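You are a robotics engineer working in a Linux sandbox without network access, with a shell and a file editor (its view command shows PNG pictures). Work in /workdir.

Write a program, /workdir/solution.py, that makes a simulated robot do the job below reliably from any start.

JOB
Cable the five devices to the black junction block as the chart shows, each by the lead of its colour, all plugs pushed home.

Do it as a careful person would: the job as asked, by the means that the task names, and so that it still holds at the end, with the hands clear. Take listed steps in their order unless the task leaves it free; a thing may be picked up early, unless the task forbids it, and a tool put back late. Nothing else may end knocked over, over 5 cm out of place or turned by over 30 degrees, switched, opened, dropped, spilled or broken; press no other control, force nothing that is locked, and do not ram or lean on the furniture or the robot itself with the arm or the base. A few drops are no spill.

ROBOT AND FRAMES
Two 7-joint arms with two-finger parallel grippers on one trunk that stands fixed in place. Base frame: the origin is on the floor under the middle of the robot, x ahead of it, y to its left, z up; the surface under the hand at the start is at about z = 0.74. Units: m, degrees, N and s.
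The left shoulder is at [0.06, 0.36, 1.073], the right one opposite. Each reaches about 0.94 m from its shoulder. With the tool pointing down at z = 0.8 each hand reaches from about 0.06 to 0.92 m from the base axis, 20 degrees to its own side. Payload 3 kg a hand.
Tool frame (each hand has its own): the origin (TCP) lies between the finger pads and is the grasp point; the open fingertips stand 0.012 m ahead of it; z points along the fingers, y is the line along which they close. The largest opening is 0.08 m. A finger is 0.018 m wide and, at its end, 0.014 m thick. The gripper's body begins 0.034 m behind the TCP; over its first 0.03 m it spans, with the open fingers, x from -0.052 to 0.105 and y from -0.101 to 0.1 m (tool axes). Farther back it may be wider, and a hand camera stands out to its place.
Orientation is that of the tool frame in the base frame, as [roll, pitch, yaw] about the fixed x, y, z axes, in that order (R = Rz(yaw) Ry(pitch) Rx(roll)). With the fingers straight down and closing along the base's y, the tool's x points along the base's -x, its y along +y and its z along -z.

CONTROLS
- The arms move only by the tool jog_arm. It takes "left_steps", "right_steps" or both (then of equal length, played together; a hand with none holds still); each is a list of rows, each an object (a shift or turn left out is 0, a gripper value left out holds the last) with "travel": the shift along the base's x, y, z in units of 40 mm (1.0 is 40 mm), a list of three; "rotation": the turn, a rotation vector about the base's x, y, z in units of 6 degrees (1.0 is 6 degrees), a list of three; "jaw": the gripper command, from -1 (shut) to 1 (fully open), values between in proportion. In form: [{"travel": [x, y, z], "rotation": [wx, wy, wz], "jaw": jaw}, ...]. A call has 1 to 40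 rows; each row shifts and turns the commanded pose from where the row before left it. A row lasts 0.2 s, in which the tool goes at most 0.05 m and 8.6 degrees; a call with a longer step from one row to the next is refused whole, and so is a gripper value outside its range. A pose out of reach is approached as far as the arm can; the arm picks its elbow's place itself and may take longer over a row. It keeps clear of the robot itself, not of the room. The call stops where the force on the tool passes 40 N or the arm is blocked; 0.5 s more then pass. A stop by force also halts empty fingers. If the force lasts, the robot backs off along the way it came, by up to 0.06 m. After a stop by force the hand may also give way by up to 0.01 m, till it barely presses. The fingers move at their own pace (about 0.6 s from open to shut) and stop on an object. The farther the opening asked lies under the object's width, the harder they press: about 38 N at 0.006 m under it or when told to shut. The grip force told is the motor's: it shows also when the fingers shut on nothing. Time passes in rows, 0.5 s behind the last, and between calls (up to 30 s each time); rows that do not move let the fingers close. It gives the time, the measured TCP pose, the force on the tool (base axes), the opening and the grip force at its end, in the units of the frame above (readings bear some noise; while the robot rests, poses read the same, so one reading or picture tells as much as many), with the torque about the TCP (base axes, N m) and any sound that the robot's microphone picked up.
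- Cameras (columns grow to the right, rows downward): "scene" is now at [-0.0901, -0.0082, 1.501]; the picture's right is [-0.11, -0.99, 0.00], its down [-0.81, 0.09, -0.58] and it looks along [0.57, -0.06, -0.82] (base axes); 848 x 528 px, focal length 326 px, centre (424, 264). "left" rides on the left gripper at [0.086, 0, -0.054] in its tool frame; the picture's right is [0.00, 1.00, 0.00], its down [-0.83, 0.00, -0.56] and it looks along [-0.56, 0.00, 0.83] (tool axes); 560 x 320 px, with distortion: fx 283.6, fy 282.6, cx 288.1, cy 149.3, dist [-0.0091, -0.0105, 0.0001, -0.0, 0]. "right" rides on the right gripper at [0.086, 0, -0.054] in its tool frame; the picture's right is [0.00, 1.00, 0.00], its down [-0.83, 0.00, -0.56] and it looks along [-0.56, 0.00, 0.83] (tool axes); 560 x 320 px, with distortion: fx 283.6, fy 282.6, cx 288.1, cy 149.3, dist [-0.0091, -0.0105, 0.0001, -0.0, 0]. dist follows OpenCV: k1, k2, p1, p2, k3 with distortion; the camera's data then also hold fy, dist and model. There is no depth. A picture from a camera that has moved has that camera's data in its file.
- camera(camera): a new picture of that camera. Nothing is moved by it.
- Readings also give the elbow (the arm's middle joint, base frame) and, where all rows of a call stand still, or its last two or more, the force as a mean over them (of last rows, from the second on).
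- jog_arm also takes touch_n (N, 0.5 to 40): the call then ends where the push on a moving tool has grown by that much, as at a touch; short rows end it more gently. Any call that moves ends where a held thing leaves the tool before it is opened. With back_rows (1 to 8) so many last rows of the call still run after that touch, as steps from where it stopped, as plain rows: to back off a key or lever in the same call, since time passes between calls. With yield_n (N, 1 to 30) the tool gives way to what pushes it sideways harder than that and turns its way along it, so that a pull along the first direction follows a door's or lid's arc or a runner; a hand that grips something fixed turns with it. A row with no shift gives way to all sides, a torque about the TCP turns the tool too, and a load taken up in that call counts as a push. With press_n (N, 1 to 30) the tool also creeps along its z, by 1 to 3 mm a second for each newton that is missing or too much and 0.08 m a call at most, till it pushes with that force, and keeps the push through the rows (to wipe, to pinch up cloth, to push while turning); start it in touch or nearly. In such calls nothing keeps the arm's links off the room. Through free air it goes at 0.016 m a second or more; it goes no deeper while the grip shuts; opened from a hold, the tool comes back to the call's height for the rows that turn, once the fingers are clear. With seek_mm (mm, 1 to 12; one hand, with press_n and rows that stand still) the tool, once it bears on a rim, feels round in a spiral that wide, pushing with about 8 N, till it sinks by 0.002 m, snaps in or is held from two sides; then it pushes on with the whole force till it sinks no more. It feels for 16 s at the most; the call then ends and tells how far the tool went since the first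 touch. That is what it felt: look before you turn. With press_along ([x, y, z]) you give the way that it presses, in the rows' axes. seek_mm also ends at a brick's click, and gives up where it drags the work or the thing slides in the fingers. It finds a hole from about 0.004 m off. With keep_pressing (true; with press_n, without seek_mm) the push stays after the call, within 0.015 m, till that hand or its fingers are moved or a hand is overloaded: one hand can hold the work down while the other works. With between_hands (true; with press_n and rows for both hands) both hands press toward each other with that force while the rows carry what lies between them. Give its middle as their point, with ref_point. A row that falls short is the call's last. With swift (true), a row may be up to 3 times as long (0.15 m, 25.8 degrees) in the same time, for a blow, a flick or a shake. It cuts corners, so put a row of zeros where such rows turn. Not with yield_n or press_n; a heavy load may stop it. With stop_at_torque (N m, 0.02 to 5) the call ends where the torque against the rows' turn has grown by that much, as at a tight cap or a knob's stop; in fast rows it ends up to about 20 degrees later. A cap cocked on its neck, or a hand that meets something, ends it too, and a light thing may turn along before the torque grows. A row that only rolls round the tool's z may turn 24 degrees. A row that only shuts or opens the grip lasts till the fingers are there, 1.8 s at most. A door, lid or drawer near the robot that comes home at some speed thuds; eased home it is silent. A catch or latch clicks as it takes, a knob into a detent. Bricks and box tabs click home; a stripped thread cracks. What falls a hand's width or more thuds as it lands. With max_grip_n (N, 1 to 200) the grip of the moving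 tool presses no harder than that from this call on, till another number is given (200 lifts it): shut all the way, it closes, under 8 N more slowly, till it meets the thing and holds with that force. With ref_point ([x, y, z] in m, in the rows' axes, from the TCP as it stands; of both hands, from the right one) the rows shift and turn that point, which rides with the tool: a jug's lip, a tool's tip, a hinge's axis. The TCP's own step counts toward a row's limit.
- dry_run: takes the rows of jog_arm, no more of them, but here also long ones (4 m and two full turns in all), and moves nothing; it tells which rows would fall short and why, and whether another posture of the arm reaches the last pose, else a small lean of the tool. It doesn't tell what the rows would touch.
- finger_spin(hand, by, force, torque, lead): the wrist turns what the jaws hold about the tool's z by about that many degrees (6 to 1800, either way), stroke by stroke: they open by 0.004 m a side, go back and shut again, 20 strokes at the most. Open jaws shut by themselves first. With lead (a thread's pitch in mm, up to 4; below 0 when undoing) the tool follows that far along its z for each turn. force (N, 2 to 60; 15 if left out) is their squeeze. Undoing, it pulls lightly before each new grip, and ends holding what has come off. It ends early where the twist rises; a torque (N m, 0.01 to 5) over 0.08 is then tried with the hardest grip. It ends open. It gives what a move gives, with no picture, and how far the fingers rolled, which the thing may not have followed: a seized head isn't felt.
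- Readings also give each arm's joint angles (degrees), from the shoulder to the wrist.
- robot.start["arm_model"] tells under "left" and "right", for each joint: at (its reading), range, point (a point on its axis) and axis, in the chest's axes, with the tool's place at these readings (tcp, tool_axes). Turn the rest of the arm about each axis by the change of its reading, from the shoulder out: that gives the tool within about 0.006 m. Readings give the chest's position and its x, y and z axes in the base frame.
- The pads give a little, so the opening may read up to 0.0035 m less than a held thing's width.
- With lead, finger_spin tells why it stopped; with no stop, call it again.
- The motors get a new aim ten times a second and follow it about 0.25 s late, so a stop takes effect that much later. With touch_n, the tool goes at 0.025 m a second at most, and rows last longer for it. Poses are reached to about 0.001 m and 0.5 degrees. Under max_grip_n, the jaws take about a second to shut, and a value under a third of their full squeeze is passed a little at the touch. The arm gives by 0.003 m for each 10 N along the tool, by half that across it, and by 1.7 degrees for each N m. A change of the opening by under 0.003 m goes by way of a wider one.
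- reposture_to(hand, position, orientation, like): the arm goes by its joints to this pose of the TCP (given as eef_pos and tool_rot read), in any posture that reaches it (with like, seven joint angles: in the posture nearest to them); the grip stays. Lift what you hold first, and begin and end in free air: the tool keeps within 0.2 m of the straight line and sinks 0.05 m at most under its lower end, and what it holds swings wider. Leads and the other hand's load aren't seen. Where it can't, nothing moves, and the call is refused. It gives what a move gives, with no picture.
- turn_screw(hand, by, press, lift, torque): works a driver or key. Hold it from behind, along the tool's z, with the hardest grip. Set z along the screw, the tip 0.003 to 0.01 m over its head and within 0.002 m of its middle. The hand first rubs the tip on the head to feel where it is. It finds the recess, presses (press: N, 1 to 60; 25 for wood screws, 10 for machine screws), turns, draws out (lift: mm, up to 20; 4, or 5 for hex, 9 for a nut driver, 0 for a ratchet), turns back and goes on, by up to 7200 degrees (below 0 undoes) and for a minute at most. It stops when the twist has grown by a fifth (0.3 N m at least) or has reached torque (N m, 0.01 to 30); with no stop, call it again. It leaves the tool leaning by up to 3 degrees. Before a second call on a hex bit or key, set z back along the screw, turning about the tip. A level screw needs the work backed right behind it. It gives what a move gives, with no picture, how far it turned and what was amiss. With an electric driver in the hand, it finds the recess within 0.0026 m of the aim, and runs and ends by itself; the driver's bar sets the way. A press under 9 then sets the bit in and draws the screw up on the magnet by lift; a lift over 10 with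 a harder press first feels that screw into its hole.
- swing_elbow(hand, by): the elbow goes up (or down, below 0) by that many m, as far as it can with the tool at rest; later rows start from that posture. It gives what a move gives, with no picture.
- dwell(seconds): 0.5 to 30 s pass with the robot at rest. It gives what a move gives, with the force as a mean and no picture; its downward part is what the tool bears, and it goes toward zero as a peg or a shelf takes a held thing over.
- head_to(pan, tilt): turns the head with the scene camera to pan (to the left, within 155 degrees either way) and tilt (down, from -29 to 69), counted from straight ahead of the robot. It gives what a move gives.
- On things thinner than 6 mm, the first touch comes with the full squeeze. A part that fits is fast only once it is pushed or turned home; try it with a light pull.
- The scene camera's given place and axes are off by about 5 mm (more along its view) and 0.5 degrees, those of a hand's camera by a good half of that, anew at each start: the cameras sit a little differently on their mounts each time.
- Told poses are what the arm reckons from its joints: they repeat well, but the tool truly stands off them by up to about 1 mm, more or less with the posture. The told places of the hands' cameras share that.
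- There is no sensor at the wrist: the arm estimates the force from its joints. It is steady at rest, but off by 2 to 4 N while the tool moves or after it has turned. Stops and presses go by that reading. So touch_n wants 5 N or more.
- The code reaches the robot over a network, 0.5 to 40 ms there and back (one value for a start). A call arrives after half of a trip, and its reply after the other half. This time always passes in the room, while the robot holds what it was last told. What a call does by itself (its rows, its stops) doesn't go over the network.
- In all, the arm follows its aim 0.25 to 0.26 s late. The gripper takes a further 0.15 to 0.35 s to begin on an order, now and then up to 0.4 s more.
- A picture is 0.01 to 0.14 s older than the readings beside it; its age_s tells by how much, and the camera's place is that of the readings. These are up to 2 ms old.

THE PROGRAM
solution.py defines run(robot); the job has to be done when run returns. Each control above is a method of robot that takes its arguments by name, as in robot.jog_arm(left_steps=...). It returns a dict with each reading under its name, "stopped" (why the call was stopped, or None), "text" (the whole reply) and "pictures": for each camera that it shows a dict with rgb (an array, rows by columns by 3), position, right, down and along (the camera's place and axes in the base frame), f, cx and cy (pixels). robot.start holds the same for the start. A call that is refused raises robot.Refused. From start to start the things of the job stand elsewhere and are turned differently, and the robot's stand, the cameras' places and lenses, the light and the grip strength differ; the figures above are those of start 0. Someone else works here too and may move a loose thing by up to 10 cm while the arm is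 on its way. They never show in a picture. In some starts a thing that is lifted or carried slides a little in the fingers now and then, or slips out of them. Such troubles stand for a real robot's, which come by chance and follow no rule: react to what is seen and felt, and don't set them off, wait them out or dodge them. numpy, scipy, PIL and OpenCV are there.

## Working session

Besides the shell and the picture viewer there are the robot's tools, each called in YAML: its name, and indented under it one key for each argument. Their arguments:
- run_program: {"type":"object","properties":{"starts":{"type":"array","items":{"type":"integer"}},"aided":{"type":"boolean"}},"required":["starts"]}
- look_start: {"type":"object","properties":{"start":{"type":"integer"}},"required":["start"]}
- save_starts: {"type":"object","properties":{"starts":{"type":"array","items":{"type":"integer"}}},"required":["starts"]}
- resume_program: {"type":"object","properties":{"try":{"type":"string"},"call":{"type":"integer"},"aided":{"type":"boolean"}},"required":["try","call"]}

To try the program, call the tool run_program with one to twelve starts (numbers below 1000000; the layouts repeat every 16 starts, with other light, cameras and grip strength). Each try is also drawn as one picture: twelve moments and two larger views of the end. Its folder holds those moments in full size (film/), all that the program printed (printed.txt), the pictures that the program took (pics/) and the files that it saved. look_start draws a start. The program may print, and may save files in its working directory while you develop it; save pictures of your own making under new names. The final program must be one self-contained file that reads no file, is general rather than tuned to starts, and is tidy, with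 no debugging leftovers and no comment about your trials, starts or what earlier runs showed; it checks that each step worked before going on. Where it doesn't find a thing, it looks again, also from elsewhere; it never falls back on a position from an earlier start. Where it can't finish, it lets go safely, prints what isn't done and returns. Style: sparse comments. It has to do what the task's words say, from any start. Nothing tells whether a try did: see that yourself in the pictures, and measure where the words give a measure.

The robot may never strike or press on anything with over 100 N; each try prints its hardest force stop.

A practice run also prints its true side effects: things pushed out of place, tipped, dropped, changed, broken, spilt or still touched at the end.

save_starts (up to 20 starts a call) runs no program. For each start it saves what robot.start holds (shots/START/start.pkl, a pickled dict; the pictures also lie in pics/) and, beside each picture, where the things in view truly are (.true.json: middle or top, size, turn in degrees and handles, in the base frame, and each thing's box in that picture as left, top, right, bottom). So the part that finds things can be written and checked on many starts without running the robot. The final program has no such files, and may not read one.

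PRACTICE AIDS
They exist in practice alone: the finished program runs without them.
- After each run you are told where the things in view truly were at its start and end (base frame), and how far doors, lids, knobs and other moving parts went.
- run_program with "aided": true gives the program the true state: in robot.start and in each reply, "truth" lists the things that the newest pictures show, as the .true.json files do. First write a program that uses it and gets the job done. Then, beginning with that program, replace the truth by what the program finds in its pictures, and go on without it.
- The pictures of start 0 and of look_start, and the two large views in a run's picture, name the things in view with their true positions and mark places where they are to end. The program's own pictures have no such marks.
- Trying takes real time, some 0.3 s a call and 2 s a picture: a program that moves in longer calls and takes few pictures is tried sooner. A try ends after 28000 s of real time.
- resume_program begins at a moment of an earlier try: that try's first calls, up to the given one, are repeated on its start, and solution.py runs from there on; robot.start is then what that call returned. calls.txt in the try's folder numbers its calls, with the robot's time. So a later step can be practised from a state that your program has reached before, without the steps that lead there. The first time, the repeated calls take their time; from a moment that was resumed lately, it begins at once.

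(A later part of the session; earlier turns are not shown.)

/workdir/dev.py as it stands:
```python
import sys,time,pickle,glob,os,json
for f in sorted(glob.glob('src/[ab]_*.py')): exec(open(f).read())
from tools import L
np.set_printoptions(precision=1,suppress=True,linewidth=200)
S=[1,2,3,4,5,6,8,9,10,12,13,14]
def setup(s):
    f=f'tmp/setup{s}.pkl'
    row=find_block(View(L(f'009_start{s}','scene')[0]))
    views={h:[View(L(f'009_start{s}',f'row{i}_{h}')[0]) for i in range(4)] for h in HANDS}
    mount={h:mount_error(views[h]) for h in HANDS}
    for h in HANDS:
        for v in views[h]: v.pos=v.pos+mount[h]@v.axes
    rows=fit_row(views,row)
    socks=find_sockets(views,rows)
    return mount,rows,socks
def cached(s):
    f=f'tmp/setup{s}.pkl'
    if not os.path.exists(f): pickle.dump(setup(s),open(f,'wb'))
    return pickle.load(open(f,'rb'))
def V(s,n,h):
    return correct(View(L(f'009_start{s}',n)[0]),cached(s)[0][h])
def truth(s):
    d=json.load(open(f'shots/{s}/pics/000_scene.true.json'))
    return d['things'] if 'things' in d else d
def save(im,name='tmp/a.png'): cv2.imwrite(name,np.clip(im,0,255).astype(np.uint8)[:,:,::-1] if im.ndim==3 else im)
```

run_program:
  starts: [20,21,24,26,28,19,22,17,25,30,31,18]

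```text
start 20: the program ran to its end; ended at 453 s after 265 calls; force stops 0; side effects: none; picture: runs/022_start20/film.png
truly, at the start (base frame, m): orange lead middle [0.593, 0.141, 0.743]; orange plug middle [0.567, 0.412, 0.747], turned -177.0 degrees; orange plug middle [0.607, -0.13, 0.747], turned -174.0 degrees; green lead middle [0.389, -0.019, 0.743]; green plug middle [0.385, 0.253, 0.747], turned -179.0 degrees; green plug middle [0.394, -0.291, 0.747], turned -179.0 degrees; purple lead middle [0.509, 0.081, 0.744]; purple plug middle [0.592, 0.335, 0.748], turned 160.0 degrees; purple plug middle [0.486, -0.186, 0.747], turned -179.0 degrees; yellow lead middle [0.557, 0.049, 0.743]; yellow plug middle [0.538, 0.32, 0.747], turned 176.0 degrees; yellow plug middle [0.578, -0.223, 0.747], turned -177.0 degrees; black lead middle [0.463, -0.002, 0.743]; black plug middle [0.477, 0.27, 0.747], turned 177.0 degrees; black plug middle [0.449, -0.273, 0.747], turned 177.0 degrees
truly, at the end (base frame, m): orange lead middle [0.563, 0.152, 0.767]; orange plug middle [0.637, 0.349, 0.782], turned -88.0 degrees; orange plug middle [0.637, 0.095, 0.782], turned -87.0 degrees; green lead middle [0.503, 0.121, 0.761]; green plug middle [0.637, 0.24, 0.782], turned 90.0 degrees; green plug middle [0.637, 0.004, 0.782], turned -90.0 degrees; purple lead middle [0.51, 0.003, 0.757]; purple plug middle [0.637, 0.142, 0.782], turned 90.0 degrees; purple plug middle [0.637, -0.14, 0.781], turned -90.0 degrees; yellow lead middle [0.513, -0.1, 0.758]; yellow plug middle [0.637, 0.05, 0.782], turned 90.0 degrees; yellow plug middle [0.637, -0.25, 0.782], turned -90.0 degrees; black lead middle [0.559, -0.147, 0.772]; black plug middle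 [0.637, -0.042, 0.782], turned 89.0 degrees; black plug middle [0.637, -0.359, 0.782], turned -92.0 degrees
time 452.7 home 10 cpu 121

start 21: the program ran to its end; ended at 610 s after 375 calls; force stops 0; side effects: none; picture: runs/022_start21/film.png
truly, at the start (base frame, m): orange lead middle [0.457, 0.09, 0.745]; orange plug middle [0.515, 0.348, 0.747], turned -174.0 degrees; orange plug middle [0.408, -0.169, 0.747], turned -174.0 degrees; green lead middle [0.281, 0.101, 0.743]; green plug middle [0.279, 0.373, 0.747], turned -180.0 degrees; green plug middle [0.283, -0.171, 0.747], turned -180.0 degrees; purple lead middle [0.371, -0.019, 0.743]; purple plug middle [0.361, 0.253, 0.747], turned -178.0 degrees; purple plug middle [0.381, -0.291, 0.747], turned -178.0 degrees; yellow lead middle [0.454, 0.114, 0.743]; yellow plug middle [0.409, 0.369, 0.747], turned 166.0 degrees; yellow plug middle [0.509, -0.141, 0.747], turned 173.0 degrees; black lead middle [0.335, 0.062, 0.743]; black plug middle [0.323, 0.334, 0.747], turned -178.0 degrees; black plug middle [0.346, -0.21, 0.747], turned -178.0 degrees; cabling chart middle [0.802, 0.029, 0.918], turned -100.0 degrees
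truly, at the end (base frame, m): orange lead middle [0.408, 0.258, 0.759]; orange plug middle [0.537, 0.399, 0.782], turned 91.0 degrees; orange plug middle [0.537, 0.146, 0.783], turned -91.0 degrees; green lead middle [0.413, 0.198, 0.763]; green plug middle [0.537, 0.29, 0.782], turned 90.0 degrees; green plug middle [0.537, 0.054, 0.782], turned -90.0 degrees; purple lead middle [0.41, 0.058, 0.76]; purple plug middle [0.537, 0.192, 0.782], turned 90.0 degrees; purple plug middle [0.537, -0.09, 0.782], turned -90.0 degrees; yellow lead middle [0.413, -0.052, 0.758]; yellow plug middle [0.537, 0.1, 0.782], turned 90.0 degrees; yellow plug middle [0.537, -0.2, 0.782], turned -90.0 degrees; black lead middle [0.421, -0.154, 0.759]; black plug middle [0.537, 0.008, 0.782], turned 89.0 degrees; black plug middle [0.536, -0.31, 0.781], turned -90.0 degrees
time 609.6 home 10 cpu 160

start 24: the program ran to its end; ended at 531 s after 306 calls; force stops 0; side effects: none; picture: runs/022_start24/film.png
truly, at the start (base frame, m): orange lead middle [0.471, 0.007, 0.744]; orange plug middle [0.451, 0.278, 0.747], turned -178.0 degrees; orange plug middle [0.475, -0.264, 0.747], turned 180.0 degrees; green lead middle [0.297, -0.179, 0.743]; green plug middle [0.279, 0.093, 0.747], turned -176.0 degrees; green plug middle [0.315, -0.45, 0.747], turned -176.0 degrees; purple lead middle [0.345, -0.149, 0.743]; purple plug middle [0.318, 0.122, 0.747], turned -174.0 degrees; purple plug middle [0.371, -0.42, 0.747], turned -174.0 degrees; yellow lead middle [0.524, 0.013, 0.743]; yellow plug middle [0.517, 0.284, 0.747], turned -179.0 degrees; yellow plug middle [0.53, -0.259, 0.747], turned -179.0 degrees; black lead middle [0.457, -0.078, 0.743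]; black plug middle [0.396, 0.185, 0.747], turned -171.0 degrees; black plug middle [0.519, -0.34, 0.747], turned -179.0 degrees; cabling chart middle [0.817, -0.089, 0.918], turned -99.0 degrees
truly, at the end (base frame, m): orange lead middle [0.477, 0.041, 0.77]; orange plug middle [0.536, 0.247, 0.782], turned 97.0 degrees; orange plug middle [0.537, -0.006, 0.782], turned -86.0 degrees; green lead middle [0.403, 0.023, 0.76]; green plug middle [0.537, 0.14, 0.782], turned 91.0 degrees; green plug middle [0.537, -0.096, 0.781], turned -90.0 degrees; purple lead middle [0.41, -0.104, 0.759]; purple plug middle [0.537, 0.042, 0.783], turned 90.0 degrees; purple plug middle [0.537, -0.24, 0.781], turned -90.0 degrees; yellow lead middle [0.42, -0.211, 0.753]; yellow plug middle [0.537, -0.05, 0.782], turned 90.0 degrees; yellow plug middle [0.537, -0.35, 0.781], turned -90.0 degrees; black lead middle [0.477, -0.242, 0.773]; black plug middle [0.537, -0.141, 0.782], turned -91.0 degrees; black plug middle [0.537, -0.458, 0.782], turned -94.0 degrees
time 530.8 home 10 cpu 126

start 26: the program ran to its end; ended at 583 s after 330 calls; force stops 1, the hardest at 40 N; side effects: none; picture: runs/022_start26/film.png
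truly, at the start (base frame, m): orange lead middle [0.501, -0.045, 0.746]; orange plug middle [0.509, 0.228, 0.747], turned 176.0 degrees; orange plug middle [0.502, -0.317, 0.747], turned -179.0 degrees; green lead middle [0.305, 0.048, 0.743]; green plug middle [0.303, 0.32, 0.747], turned -180.0 degrees; green plug middle [0.307, -0.224, 0.747], turned -180.0 degrees; purple lead middle [0.375, -0.008, 0.743]; purple plug middle [0.396, 0.263, 0.747], turned 176.0 degrees; purple plug middle [0.354, -0.279, 0.747], turned 176.0 degrees; yellow lead middle [0.507, 0.059, 0.743]; yellow plug middle [0.527, 0.329, 0.747], turned 180.0 degrees; yellow plug middle [0.481, -0.211, 0.747], turned 178.0 degrees; black lead middle [0.414, 0.101, 0.743]; black plug middle [0.426, 0.373, 0.747], turned 178.0 degrees; black plug middle [0.403, -0.171, 0.747], turned 178.0 degrees; cabling chart middle [0.836, 0.113, 0.918], turned -79.0 degrees
truly, at the end (base frame, m): orange lead middle [0.433, 0.23, 0.768]; orange plug middle [0.537, 0.399, 0.782], turned 92.0 degrees; orange plug middle [0.537, 0.146, 0.782], turned -90.0 degrees; green lead middle [0.404, 0.168, 0.766]; green plug middle [0.537, 0.29, 0.782], turned 91.0 degrees; green plug middle [0.535, 0.055, 0.783], turned -93.0 degrees; purple lead middle [0.41, 0.055, 0.757]; purple plug middle [0.537, 0.191, 0.782], turned 93.0 degrees; purple plug middle [0.537, -0.09, 0.781], turned -90.0 degrees; yellow lead middle [0.439, -0.013, 0.763]; yellow plug middle [0.537, 0.1, 0.782], turned -91.0 degrees; yellow plug middle [0.537, -0.2, 0.781], turned 90.0 degrees; black lead middle [0.417, -0.152, 0.758]; black plug middle [0.537, 0.008, 0.782], turned 91.0 degrees; black plug middle [0.537, -0.31, 0.781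], turned -90.0 degrees
time 582.7 home 10 cpu 138

start 28: the program ran to its end; ended at 435 s after 263 calls; force stops 0; side effects: none; picture: runs/022_start28/film.png
truly, at the start (base frame, m): orange lead middle [0.551, 0.056, 0.744]; orange plug middle [0.503, 0.319, 0.747], turned -176.0 degrees; orange plug middle [0.642, -0.199, 0.747], turned -163.0 degrees; green lead middle [0.41, -0.088, 0.743]; green plug middle [0.404, 0.184, 0.747], turned -179.0 degrees; green plug middle [0.416, -0.36, 0.747], turned -179.0 degrees; purple lead middle [0.489, -0.131, 0.745]; purple plug middle [0.426, 0.133, 0.748], turned -162.0 degrees; purple plug middle [0.529, -0.4, 0.747], turned -176.0 degrees; yellow lead middle [0.59, -0.005, 0.743]; yellow plug middle [0.563, 0.265, 0.747], turned -174.0 degrees; yellow plug middle [0.616, -0.276, 0.747], turned -174.0 degrees; black lead middle [0.466, -0.041, 0.743]; black plug middle [0.44, 0.23, 0.747], turned -174.0 degrees; black plug middle [0.493, -0.312, 0.747], turned -174.0 degrees; cabling chart middle [0.915, -0.073, 0.918], turned -82.0 degrees
truly, at the end (base frame, m): orange lead middle [0.544, 0.169, 0.762]; orange plug middle [0.636, 0.095, 0.783], turned -89.0 degrees; green lead middle [0.503, 0.12, 0.76]; green plug middle [0.637, 0.24, 0.782], turned 90.0 degrees; green plug middle [0.637, 0.004, 0.782], turned -90.0 degrees; purple lead middle [0.526, -0.027, 0.76]; purple plug middle [0.637, 0.141, 0.781], turned 91.0 degrees; purple plug middle [0.637, -0.14, 0.782], turned -90.0 degrees; yellow lead middle [0.517, -0.097, 0.756]; yellow plug middle [0.637, 0.05, 0.782], turned 90.0 degrees; yellow plug middle [0.637, -0.25, 0.782], turned -90.0 degrees; black lead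 middle [0.517, -0.202, 0.76]; black plug middle [0.637, -0.042, 0.783], turned 90.0 degrees; black plug middle [0.637, -0.36, 0.781], turned -90.0 degrees
time 434.9 home 10 cpu 116

start 19: the program ran to its end; ended at 539 s after 304 calls; force stops 0; side effects: none; picture: runs/022_start19/film.png
truly, at the start (base frame, m): orange lead middle [0.464, 0.106, 0.745]; orange plug middle [0.498, 0.373, 0.748], turned 171.0 degrees; orange plug middle [0.5, -0.156, 0.748], turned -158.0 degrees; green lead middle [0.335, -0.075, 0.743]; green plug middle [0.313, 0.196, 0.747], turned -175.0 degrees; green plug middle [0.358, -0.346, 0.747], turned -175.0 degrees; purple lead middle [0.463, -0.046, 0.743]; purple plug middle [0.515, 0.221, 0.748], turned 169.0 degrees; purple plug middle [0.411, -0.313, 0.748], turned 168.0 degrees; yellow lead middle [0.47, 0.011, 0.745]; yellow plug middle [0.452, 0.281, 0.748], turned -179.0 degrees; yellow plug middle [0.526, -0.253, 0.748], turned -162.0 degrees; black lead middle [0.363, 0.125, 0.745]; black plug middle [0.322, 0.394, 0.747], turned -175.0 degrees; black plug middle [0.429, -0.138, 0.747], turned -166.0 degrees; cabling chart middle [0.813, -0.038, 0.918], turned -99.0 degrees
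truly, at the end (base frame, m): orange lead middle [0.434, 0.227, 0.763]; orange plug middle [0.537, 0.4, 0.782], turned -90.0 degrees; orange plug middle [0.537, 0.146, 0.782], turned -90.0 degrees; green lead middle [0.403, 0.17, 0.759]; green plug middle [0.537, 0.29, 0.782], turned 91.0 degrees; green plug middle [0.537, 0.054, 0.782], turned -90.0 degrees; purple lead middle [0.411, 0.039, 0.758]; purple plug middle [0.537, 0.192, 0.782], turned 90.0 degrees; purple plug middle [0.537, -0.09, 0.781], turned -90.0 degrees; yellow lead middle [0.416, -0.045, 0.757]; yellow plug middle [0.537, 0.1, 0.782], turned 90.0 degrees; yellow plug middle [0.537, -0.2, 0.782], turned -90.0 degrees; black lead middle [0.42, -0.156, 0.759]; black plug middle [0.537, 0.007, 0.782], turned 92.0 degrees; black plug middle [0.536, -0.309, 0.782], turned -92.0 degrees
time 538.7 home 10 cpu 133

start 22: the program ran to its end; ended at 459 s after 280 calls; force stops 2, the hardest at 40 N; side effects: none; picture: runs/022_start22/film.png
truly, at the start (base frame, m): orange lead middle [0.515, -0.053, 0.743]; orange plug middle [0.5, 0.219, 0.747], turned 178.0 degrees; orange plug middle [0.528, -0.325, 0.747], turned 179.0 degrees; green lead middle [0.368, -0.156, 0.743]; green plug middle [0.302, 0.106, 0.747], turned -176.0 degrees; green plug middle [0.43, -0.419, 0.747], turned -168.0 degrees; purple lead middle [0.497, -0.201, 0.744]; purple plug middle [0.53, 0.068, 0.747], turned 164.0 degrees; purple plug middle [0.492, -0.473, 0.747], turned 180.0 degrees; yellow lead middle [0.467, -0.115, 0.743]; yellow plug middle [0.46, 0.157, 0.747], turned -178.0 degrees; yellow plug middle [0.475, -0.387, 0.747], turned -178.0 degrees; black lead middle [0.351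, 0.029, 0.745]; black plug middle [0.335, 0.299, 0.747], turned -177.0 degrees; black plug middle [0.323, -0.239, 0.747], turned 170.0 degrees; cabling chart middle [0.772, -0.145, 0.918], turned -94.0 degrees
truly, at the end (base frame, m): orange lead middle [0.413, 0.12, 0.762]; orange plug middle [0.537, 0.25, 0.781], turned 79.0 degrees; orange plug middle [0.537, -0.004, 0.782], turned -90.0 degrees; green lead middle [0.403, 0.02, 0.761]; green plug middle [0.537, 0.14, 0.782], turned 90.0 degrees; green plug middle [0.537, -0.096, 0.782], turned -90.0 degrees; purple lead middle [0.41, -0.1, 0.758]; purple plug middle [0.537, 0.042, 0.782], turned 90.0 degrees; purple plug middle [0.537, -0.24, 0.782], turned -90.0 degrees; yellow lead middle [0.412, -0.202, 0.761]; yellow plug middle [0.537, -0.05, 0.782], turned 90.0 degrees; yellow plug middle [0.537, -0.35, 0.782], turned -90.0 degrees; black lead middle [0.417, -0.301, 0.759]; black plug middle [0.537, -0.142, 0.782], turned 90.0 degrees; black plug middle [0.537, -0.46, 0.782], turned -90.0 degrees
time 458.8 home 10 cpu 123

start 17: the program ran to its end; ended at 566 s after 342 calls; force stops 0; side effects: none; picture: runs/022_start17/film.png
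truly, at the start (base frame, m): orange lead middle [0.493, 0.146, 0.747]; orange plug middle [0.46, 0.416, 0.747], turned 5.0 degrees; orange plug middle [0.536, -0.122, 0.747], turned 3.0 degrees; green lead middle [0.289, 0.031, 0.743]; green plug middle [0.297, 0.303, 0.747], turned 178.0 degrees; green plug middle [0.28, -0.241, 0.747], turned 178.0 degrees; purple lead middle [0.372, -0.024, 0.743]; purple plug middle [0.384, 0.248, 0.747], turned 177.0 degrees; purple plug middle [0.36, -0.296, 0.747], turned 177.0 degrees; yellow lead middle [0.488, 0.039, 0.743]; yellow plug middle [0.443, 0.304, 0.748], turned -155.0 degrees; yellow plug middle [0.514, -0.232, 0.747], turned -173.0 degrees; black lead middle [0.366, 0.162, 0.743]; black plug middle [0.39, 0.433, 0.747], turned 175.0 degrees; black plug middle [0.343, -0.109, 0.747], turned 175.0 degrees; cabling chart middle [0.833, 0.157, 0.918], turned -90.0 degrees
truly, at the end (base frame, m): orange lead middle [0.42, 0.237, 0.762]; orange plug middle [0.537, 0.4, 0.782], turned -90.0 degrees; orange plug middle [0.537, 0.146, 0.782], turned 90.0 degrees; green lead middle [0.403, 0.165, 0.766]; green plug middle [0.537, 0.29, 0.782], turned 91.0 degrees; green plug middle [0.534, 0.055, 0.782], turned -93.0 degrees; purple lead middle [0.412, 0.034, 0.76]; purple plug middle [0.537, 0.192, 0.782], turned 91.0 degrees; purple plug middle [0.537, -0.09, 0.781], turned -90.0 degrees; yellow lead middle [0.433, -0.01, 0.762]; yellow plug middle [0.537, 0.1, 0.782], turned 90.0 degrees; yellow plug middle [0.537, -0.2, 0.782], turned -90.0 degrees; black lead middle [0.416, -0.15, 0.76]; black plug middle [0.537, 0.008, 0.782], turned 90.0 degrees; black plug middle [0.537, -0.31, 0.782], turned -90.0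 degrees
time 566.4 home 10 cpu 162

start 25: the program ran to its end; ended at 405 s after 236 calls; force stops 0; side effects: none; picture: runs/022_start25/film.png
truly, at the start (base frame, m): orange lead middle [0.487, 0.094, 0.744]; orange plug middle [0.466, 0.358, 0.747], turned 171.0 degrees; orange plug middle [0.523, -0.17, 0.747], turned 177.0 degrees; green lead middle [0.297, -0.105, 0.743]; green plug middle [0.276, 0.16, 0.747], turned 170.0 degrees; green plug middle [0.345, -0.37, 0.747], turned -179.0 degrees; purple lead middle [0.408, 0.048, 0.743]; purple plug middle [0.422, 0.32, 0.747], turned 177.0 degrees; purple plug middle [0.394, -0.223, 0.747], turned 177.0 degrees; yellow lead middle [0.491, -0.111, 0.743]; yellow plug middle [0.517, 0.159, 0.747], turned 176.0 degrees; yellow plug middle [0.475, -0.382, 0.747], turned 176.0 degrees; black lead middle [0.323, 0.01, 0.744]; black plug middle [0.299, 0.281, 0.747], turned -174.0 degrees; black plug middle [0.317, -0.261, 0.748], turned 170.0 degrees; cabling chart middle [0.829, 0.13, 0.918], turned -111.0 degrees
truly, at the end (base frame, m): orange lead middle [0.406, 0.217, 0.758]; orange plug middle [0.537, 0.35, 0.782], turned 90.0 degrees; orange plug middle [0.537, 0.096, 0.782], turned -90.0 degrees; green lead middle [0.445, 0.056, 0.766]; green plug middle [0.537, 0.239, 0.782], turned 91.0 degrees; green plug middle [0.537, 0.004, 0.782], turned -90.0 degrees; purple lead middle [0.411, -0.002, 0.757]; purple plug middle [0.537, 0.142, 0.782], turned 90.0 degrees; purple plug middle [0.537, -0.14, 0.782], turned -90.0 degrees; yellow lead middle [0.415, -0.101, 0.756]; yellow plug middle [0.537, 0.05, 0.781], turned 90.0 degrees; yellow plug middle [0.537, -0.25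, 0.782], turned -90.0 degrees; black lead middle [0.445, -0.158, 0.77]; black plug middle [0.537, -0.042, 0.782], turned 90.0 degrees; black plug middle [0.537, -0.36, 0.782], turned 89.0 degrees
time 405.0 home 10 cpu 105

start 30: the program ran to its end; ended at 777 s after 450 calls; force stops 0; side effects: none; picture: runs/022_start30/film.png
truly, at the start (base frame, m): orange lead middle [0.487, -0.09, 0.744]; orange plug middle [0.501, 0.181, 0.748], turned 177.0 degrees; orange plug middle [0.469, -0.362, 0.747], turned 177.0 degrees; green lead middle [0.287, -0.022, 0.743]; green plug middle [0.294, 0.25, 0.747], turned 179.0 degrees; green plug middle [0.281, -0.294, 0.747], turned 179.0 degrees; purple lead middle [0.5, 0.095, 0.743]; purple plug middle [0.471, 0.365, 0.747], turned -172.0 degrees; purple plug middle [0.527, -0.175, 0.747], turned -174.0 degrees; yellow lead middle [0.438, 0.01, 0.743]; yellow plug middle [0.402, 0.275, 0.75], turned -161.0 degrees; yellow plug middle [0.419, -0.26, 0.747], turned 174.0 degrees; black lead middle [0.368, 0.133, 0.743]; black plug middle [0.408, 0.402, 0.747], turned 171.0 degrees; black plug middle [0.328, -0.136, 0.747], turned 172.0 degrees; cabling chart middle [0.823, 0.069, 0.918], turned -108.0 degrees
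truly, at the end (base frame, m): orange lead middle [0.472, 0.159, 0.766]; orange plug middle [0.537, 0.349, 0.782], turned -88.0 degrees; orange plug middle [0.536, 0.096, 0.783], turned 85.0 degrees; green lead middle [0.452, 0.071, 0.774]; green plug middle [0.537, 0.238, 0.782], turned -87.0 degrees; green plug middle [0.537, 0.004, 0.782], turned -90.0 degrees; purple lead middle [0.409, 0.004, 0.76]; purple plug middle [0.537, 0.142, 0.782], turned 90.0 degrees; purple plug middle [0.537, -0.14, 0.782], turned -91.0 degrees; yellow lead middle [0.414, -0.105, 0.76]; yellow plug middle [0.537, 0.05, 0.781], turned 90.0 degrees; yellow plug middle [0.537, -0.25, 0.782], turned -90.0 degrees; black lead middle [0.423, -0.185, 0.758]; black plug middle [0.536, -0.041, 0.781], turned 87.0 degrees; black plug middle [0.537, -0.36, 0.782], turned -90.0 degrees
time 776.5 home 10 cpu 193

start 31: the program ran to its end; ended at 453 s after 292 calls; force stops 0; side effects: none; picture: runs/022_start31/film.png
truly, at the start (base frame, m): orange lead middle [0.423, -0.011, 0.743]; orange plug middle [0.422, 0.261, 0.747], turned -180.0 degrees; orange plug middle [0.425, -0.283, 0.747], turned -180.0 degrees; green lead middle [0.282, 0.031, 0.743]; green plug middle [0.284, 0.303, 0.747], turned 180.0 degrees; green plug middle [0.281, -0.241, 0.747], turned 180.0 degrees; purple lead middle [0.492, -0.088, 0.743]; purple plug middle [0.482, 0.184, 0.747], turned -175.0 degrees; purple plug middle [0.486, -0.36, 0.747], turned 178.0 degrees; yellow lead middle [0.516, 0.061, 0.743]; yellow plug middle [0.506, 0.331, 0.747], turned 179.0 degrees; yellow plug middle [0.511, -0.209, 0.747], turned 172.0 degrees; black lead middle [0.347, -0.064, 0.743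]; black plug middle [0.352, 0.208, 0.747], turned 179.0 degrees; black plug middle [0.341, -0.336, 0.747], turned 179.0 degrees; cabling chart middle [0.754, -0.072, 0.918], turned -89.0 degrees
truly, at the end (base frame, m): orange lead middle [0.405, 0.223, 0.759]; orange plug middle [0.537, 0.35, 0.782], turned 90.0 degrees; orange plug middle [0.537, 0.096, 0.782], turned -90.0 degrees; green lead middle [0.404, 0.112, 0.761]; green plug middle [0.537, 0.24, 0.782], turned 90.0 degrees; green plug middle [0.537, 0.004, 0.782], turned -91.0 degrees; purple lead middle [0.413, -0.016, 0.757]; purple plug middle [0.537, 0.142, 0.782], turned 90.0 degrees; purple plug middle [0.537, -0.14, 0.781], turned -90.0 degrees; yellow lead middle [0.419, -0.095, 0.76]; yellow plug middle [0.537, 0.05, 0.782], turned 90.0 degrees; yellow plug middle [0.537, -0.25, 0.782], turned -90.0 degrees; black lead middle [0.419, -0.194, 0.758]; black plug middle [0.537, -0.042, 0.782], turned 90.0 degrees; black plug middle [0.537, -0.36, 0.781], turned -90.0 degrees
time 452.7 home 10 cpu 119

start 18: the program ran to its end; ended at 1410 s after 846 calls; force stops 1, the hardest at 53 N; side effects: none; picture: runs/022_start18/film.png
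truly, at the start (base frame, m): orange lead middle [0.536, 0.067, 0.743]; orange plug middle [0.517, 0.337, 0.747], turned -177.0 degrees; orange plug middle [0.56, -0.203, 0.747], turned -177.0 degrees; green lead middle [0.369, -0.121, 0.743]; green plug middle [0.363, 0.151, 0.747], turned -179.0 degrees; green plug middle [0.376, -0.393, 0.747], turned -179.0 degrees; purple lead middle [0.436, -0.019, 0.743]; purple plug middle [0.43, 0.253, 0.747], turned -179.0 degrees; purple plug middle [0.44, -0.291, 0.747], turned -179.0 degrees; yellow lead middle [0.523, -0.107, 0.744]; yellow plug middle [0.546, 0.164, 0.747], turned 172.0 degrees; yellow plug middle [0.505, -0.379, 0.747], turned 176.0 degrees; black lead middle [0.493, -0.032, 0.743]; black plug middle [0.492, 0.24, 0.747], turned -180.0 degrees; black plug middle [0.494, -0.304, 0.747], turned -180.0 degrees; cabling chart middle [0.875, -0.101, 0.918], turned -98.0 degrees
truly, at the end (base frame, m): orange lead middle [0.473, 0.183, 0.765]; orange plug middle [0.587, 0.046, 0.783], turned 90.0 degrees; orange plug middle [0.587, 0.3, 0.781], turned -89.0 degrees; green lead middle [0.373, -0.054, 0.745]; green plug middle [0.587, -0.046, 0.782], turned -87.0 degrees; green plug middle [0.26, -0.041, 0.553], turned -109.0 degrees; purple lead middle [0.37, -0.081, 0.73]; purple plug middle [0.272, -0.024, 0.546], turned -97.0 degrees; purple plug middle [0.586, -0.189, 0.782], turned -94.0 degrees; yellow lead middle [0.473, -0.139, 0.763]; yellow plug middle [0.587, 0.0, 0.782], turned 89.0 degrees; yellow plug middle [0.587, -0.3, 0.782], turned -91.0 degrees; black lead middle [0.467, -0.255, 0.758]; black plug middle [0.587, -0.092, 0.782], turned 90.0 degrees; black plug middle [0.587,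 -0.41, 0.782], turned -90.0 degrees
time 1409.7 home 8 cpu 315
Not done: the green lead's device end.
Not done: the purple lead's device end.
Not done: the purple lead's block end.
Not done: the yellow lead's device end.
Not done: the yellow lead's block end.
Not done: the black lead's device end.
Not done: the black lead's block end.
```

```bash
cd /workdir && ./lg.sh 022_start18 | cut -c1-260 | head -70; python3 mont.py 022_start18 $(ls runs/022_start18/state* | sed 's/.*state0*//;s/.pkl//' | head -30)
```

```text
== 022_start18

v9 l gr(243,150)>195 (side,91,4,1.0) s.83 put 
v12 r pu(165,-282)>-184 (side,-90,4,1.0) s.88 put 
v15 r bl(111,-294)>-403 (ends,1,12,1.62) e.76 put 
v18 r or(47,-194)>51 (ends,2,12,1.63) e.87 put 
v21 r or(140,-186)>51 (final,-105,20,0.3) f.83 OK 
v24 l ye(48,164)>5 (ends,-22,26,2.23) e.81 |take False w 0.0 z0.7582 
v27 r ye(96,-345)>-294 (ends,-2,12,1.63) e.87 put 
v30 l pu(174,82)>97 (final,90,20,0.08) f.85 OK 
v33 r bl(136,-49)>-86 (final,97,20,0.0) f.86 OK 
v36 r gr(239,-29)>-41 (final,-89,20,0.0) f.87 OK 
v39 N ye(32,32)>5 None put |tugged yellow 0.005 
v41 l or(43,179)>305 (corners,-20,20,1.72) c.91 put 
v44 r ye(93,-40)>5 (final,-2,20,0.3) CLOSE-NONE 
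v47 r ye(90,-39)>5 (final,3,20,1.1) CLOSE-NONE 
v50 r ye(90,-40)>5 (side,3,4,1.3) s.66 put 
v53 r ye(87,-55)>5 (final,-4,20,2.26) CLOSE-NONE 
v56 r ye(87,-55)>5 (side,-4,4,2.14) CLOSE-NONE 
v59 r ye(88,-55)>5 (final,-4,20,2.76) c.6 put 
v62 N or(21,112)>305 None |take False w 0.0 z0.7531 |tugged orange 0.305 
v64 N or(19,111)>305 None |take False w 0.0 z0.7533 |tugged orange 0.305 
v66 r ye(101,-48)>5 (final,-2,20,1.36) s.85 put 
v69 r ye(101,-59)>5 (final,-2,20,0.93) c.66 put 
v72 r ye(89,-54)>5 (final,-3,20,0.76) c.71 put 
v75 r ye(85,-45)>5 (final,4,20,2.83) s.74 put 
v78 N or(12,122)>305 None |take False w 0.0 z0.7569 |tugged orange 0.305 
v80 r ye(74,-45)>5 (cable,3,4,3.88) c.59 |HEARD pop jog_arm put 
v83 |take False w 0.0 z0.7874 |retested green -0.041 False False 
v85 r gr(95,-335)>-41 (final,-54,20,0.0) f.84 OK 
v88 N gr(41,19)>195 None put |tugged green 0.195 
v90 r ye(187,-444)>-294 (final,-100,20,0.0) f.86 OK |move [right] {} SHORT None None [(([ 0.566, -0.301, 0.844]), ([-162., -18., 163., 145., -41., -4., 44.]))] 
v93 r bl(123,-524)>-403 (final,-76,20,0.0) f.9 OK |move [right] {} SHORT None None [(([ 0.542, -0.398, 0.874]), ([ 35., 30., -54., 124., -121., -32., 120.]))] 
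v96 N gr(64,24)>195 None put |tugged green 0.195 
v98 r pu(172,-351)>-184 (final,-85,20,0.36) f.83 OK |from [-19.2 -0.4 0.8] 
     ~ [-7.1 -0.5 -2.7] F[-1. 1. 1.] w0.0134 None ): the force on the tool changed by as much as was asked; the commanded pos 
     ~ [-15.2 -0.1 0.1] F[-0. 2. -1.] w0.0134 None 
     ~ [ 3.1 1.3 -1.2] F[-1. -1. 3.] w0.0132 snap ): it sank and bears again, or is held from two sides; the commanded pose i 
v101 l ye(95,54)>5 (final,23,20,2.34) s.73 put 
v104 l gr(62,34)>195 (cable,-23,4,5.28) c.91 put 
v107 l gr(109,26)>195 (final,-9,20,2.2) f.87 OK 
v110 NONE 
v112 l ye(110,86)>5 (side,32,4,3.19) s.81 put |HEARD pop jog_arm 
v115 l ye(96,136)>5 (cable,35,4,3.24) s.84 put 
v118 l ye(123,124)>5 (final,55,20,0.1) f.85 OK 
v121 NONE 
v123 NONE put |tugged orange 0.305 |HEARD pop, thud jog_arm 
v125 |take False w 0.0 z0.7895 |retested orange 0.051 False False 
v127 l or(223,580)>305 (final,117,20,0.0) CLOSE-NONE 
v130 l or(223,580)>305 (final,117,20,0.8) CLOSE-NONE 
v133 l or(223,579)>305 (side,117,4,1.12) CLOSE-NONE 
v136 l or(250,595)>305 (ends,-2,12,1.63) e.87 put 
v139 l or(198,515)>305 (final,86,20,1.26) CLOSE-NONE 
v142 l or(228,516)>305 (side,143,4,1.48) s.82 put 
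v145 l or(211,516)>305 (final,113,20,1.06) f.86 OK 
v148 N or(48,233)>51 None |HEARD pop jog_arm put |tugged orange 0.051 
v150 |take False w 0.0 z0.7887 |retested orange 0.305 False False 
v152 l or(74,237)>51 (final,-38,20,0.3) f.85 OK 
v155 l or(126,272)>305 (final,53,20,1.44) f.85 OK 
v158 |HEARD pop jog_arm OK |retested green 0.195 True False |take False w 0.0 z0.7896 |retested purple 0.097 False False |HEARD pop jog_arm OK |retested yellow 0.005 True False |HEARD pop jog_arm OK |retested green -0.041 True False |HEARD pop jog_arm OK |rete
v160 NONE 
v162 NONE put |tugged purple 0.097 |HEARD thud jog_arm 
v164 l pu(50,216)>97 (cable,25,4,3.4) CLOSE-NONE 
v167 l pu(50,218)>97 (cable,20,4,4.22) c.76 put |HEARD pop, pop, thud, thud jog_arm |FORCE jog_arm {} stopped in row 5 (left hand): the force on the tool passed i 1205.9 |move [left, right] {} SHORT pop, pop, thud, thud stopped in row 5 (left hand): the force 
v170 |take False w 0.0 z0.7882 |retested orange 0.305 False False |take False w 0.0 z0.7889 |retested green 0.195 False False |HEARD pop jog_arm |move [left] {step: 0.01} SHORT pop None OK |retested orange 0.051 True False |HEARD pop jog_arm OK |retested green
v172 l or(234,334)>305 (final,95,20,1.06) f.86 OK |move [left] {} SHORT None None [(([0.561, 0.298, 0.841]), ([-162., -18., 162., 145., -42., -5., 45.]))] 
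v175 NONE 
v177 NONE |tugged green 0.195 
v179 NONE |take False w None z0.7608 |tugged purple 0.097 
v181 NONE |move [left] {step: 0.03} SHORT None None put |tugged green 0.195 
```

View /workdir/tmp/a.png

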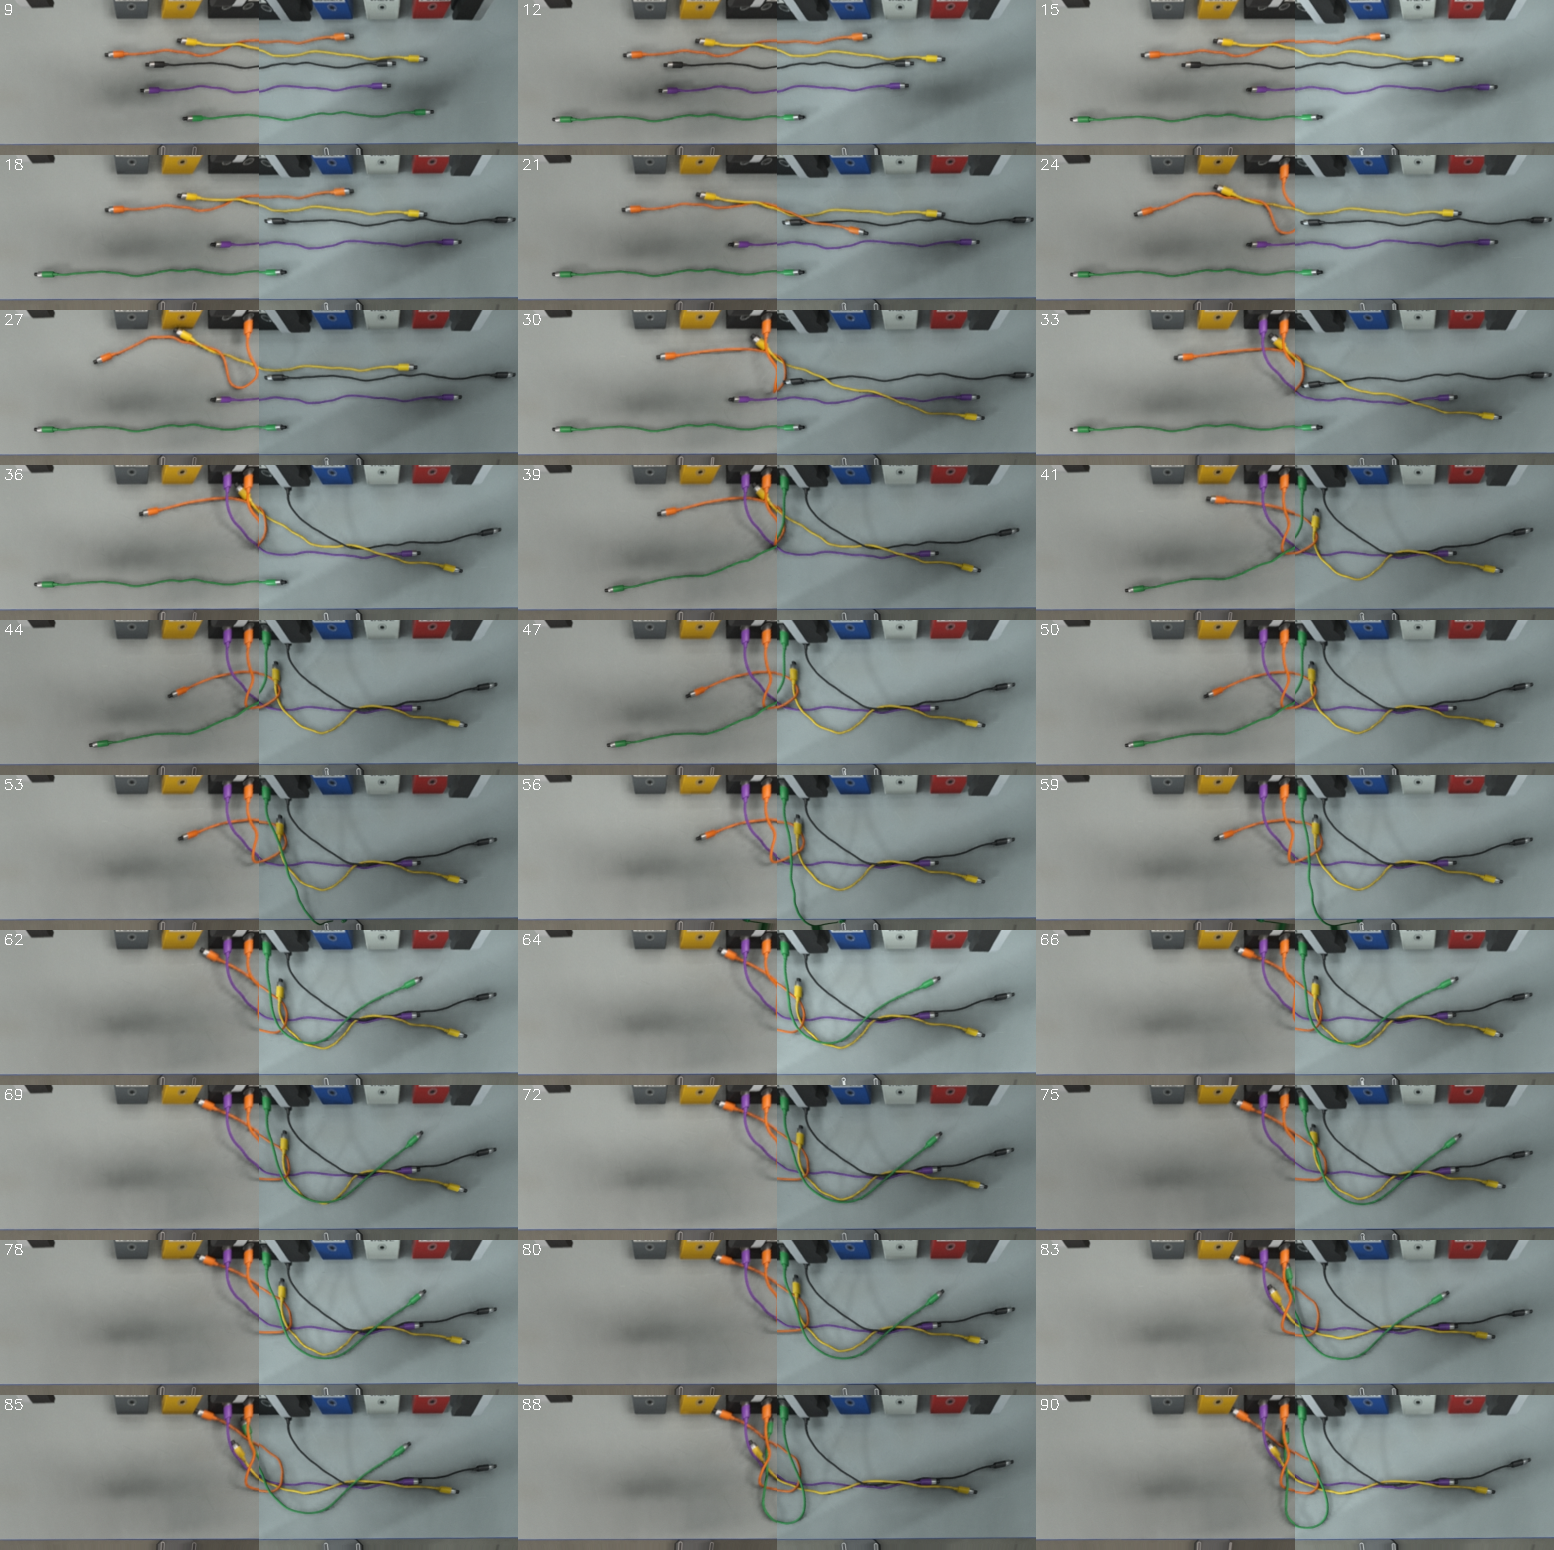

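```bash
cd /workdir && cat last.py; python3 last.py 022; ./lg.sh 022_start22 022_start17 | cut -c1-330
```

```text
exec(open('mont.py').read().split("if __name__")[0])
ims=[]
for d in sorted(glob.glob('runs/%s_*'%sys.argv[1])):
    r=d[5:]; n=sorted(int(f[-7:-4]) for f in glob.glob(f'runs/{r}/state*.pkl'))[-1]
    im=ortho(r,n,0.0018)[:150,100:-60].copy(); cv2.putText(im,r[9:],(3,140),0,0.6,(255,0,0),2); ims.append(im)
save(tile(ims,3))
== 022_start22

v9 r ye(79,-338)>-305 (ends,2,12,1.63) e.79 put 
v12 r or(26,-275)>42 (corners,6,20,1.75) c.91 |FORCE jog_arm {touch_n: 6} stopped in row 3 (right hand): the force on the tool passed 52.9 |FORCE jog_arm {touch_n: 6} stopped in row 2 (right hand): the force on the tool passed 59.2 put 
v15 l or(52,187)>297 (ends,-3,12,1.63) e.88 put 
v18 l pu(26,98)>89 (ends,-4,26,3.17) e.8 |take False w 0.0 z0.7606 
v21 l pu(49,110)>89 (corners,-29,26,2.02) c.89 |move [left] {step: 0.03} SHORT None None put 
v24 l pu(115,214)>89 (final,90,20,0.3) f.82 OK 
v27 r or(180,-313)>42 (final,-118,20,0.0) f.87 OK 
v30 r ye(160,-22)>-4 (final,108,20,0.3) f.82 OK 
v33 l gr(252,148)>186 (final,100,20,0.0) f.85 OK 
v36 r gr(165,-268)>-50 (final,-82,20,0.3) f.85 OK 
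v39 [cf3]l or(168,343)>297 (side,-16,4,1.3) s.66 put 
v42 [cf1]l or(168,345)>297 (side,159,4,1.24) CLOSE-NONE 
v45 [cf5]r or(169,345)>297 (final,159,20,0.0) f.61 OK 
v48 r bl(206,-172)>-415 (final,-100,20,0.0) f.87 OK 
v51 N pu(66,-353)>-195 None put |tugged purple -0.195 
v53 r pu(122,-306)>-195 (final,-58,20,0.3) f.81 OK 
v56 r ye(131,-425)>-305 (final,-78,20,0.0) f.85 OK 
v59 r bl(208,21)>-96 (ends,-4,12,1.63) e.64 put 
v62 r bl(157,-12)>-96 (final,83,20,0.3) f.71 OK 
v65 |check_row v71 []
== 022_start17

v9 [cf5]l gr(258,205)>199 (ends,-2,-25,1.96) e.88 put 
v12 [cf2]r bl(211,-195)>-400 (side,-95,4,1.3) s.9 put 
v15 r ye(41,-318)>-290 (corners,21,20,1.72) c.91 put 
v18 r or(17,-215)>55 (ends,0,26,2.66) CLOSE-NONE 
v21 l or(91,310)>309 (ends,5,12,1.64) e.91 |move [left] {step: 0.03} SHORT None stopped in row 4 (left hand): the held thing left the tool; the commanded pose is now the |put False d0.174 u0.437 z0.7722 
v24 l gr(296,-26)>-37 (final,-99,20,0.0) f.89 OK |move [left] {} SHORT None None [(([0.481, 0.129, 0.895]), ([ 29., 22., 6., 114., 164., -32., -133.]))] 
v27 l or(89,309)>309 (corners,-12,20,1.71) c.92 put 
v30 l or(46,-84)>55 (corners,25,26,1.94) CLOSE-NONE 
v33 l or(46,-84)>55 (corners,25,26,2.74) CLOSE-NONE 
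v36 l or(175,429)>309 (side,90,4,1.0) s.85 put 
v39 l or(73,27)>55 (side,-40,24,2.15) s.93 put 
v42 l pu(195,148)>101 (final,100,20,0.3) f.82 OK 
v45 l or(91,-9)>55 (cable,-56,4,2.98) f.91 OK 
v48 l ye(189,430)>9 (ends,15,12,1.67) e.9 put 
v51 l ye(140,428)>9 (final,86,20,0.0) f.83 OK 
v54 l bl(217,-51)>-82 (ends,7,12,1.64) e.86 put 
v57 l bl(149,-67)>-82 (final,73,20,0.0) f.8 OK 
v60 l or(191,382)>309 (final,72,20,0.0) f.84 OK 
v63 r pu(184,-325)>-180 (ends,6,12,1.64) e.67 put 
v66 r pu(154,-325)>-180 (final,-81,20,0.0) f.86 OK 
v69 r ye(110,-279)>-290 (final,-70,20,0.0) f.91 OK 
v72 r bl(199,-494)>-400 (final,-82,20,0.0) f.91 OK 
v75 NONE 
v77 NONE put |tugged green 0.199 
v79 l gr(45,370)>199 (corners,-48,20,1.81) c.89 put 
v82 l gr(128,391)>199 (final,78,20,0.0) f.78 OK 
v85 |check_row v91 []
```

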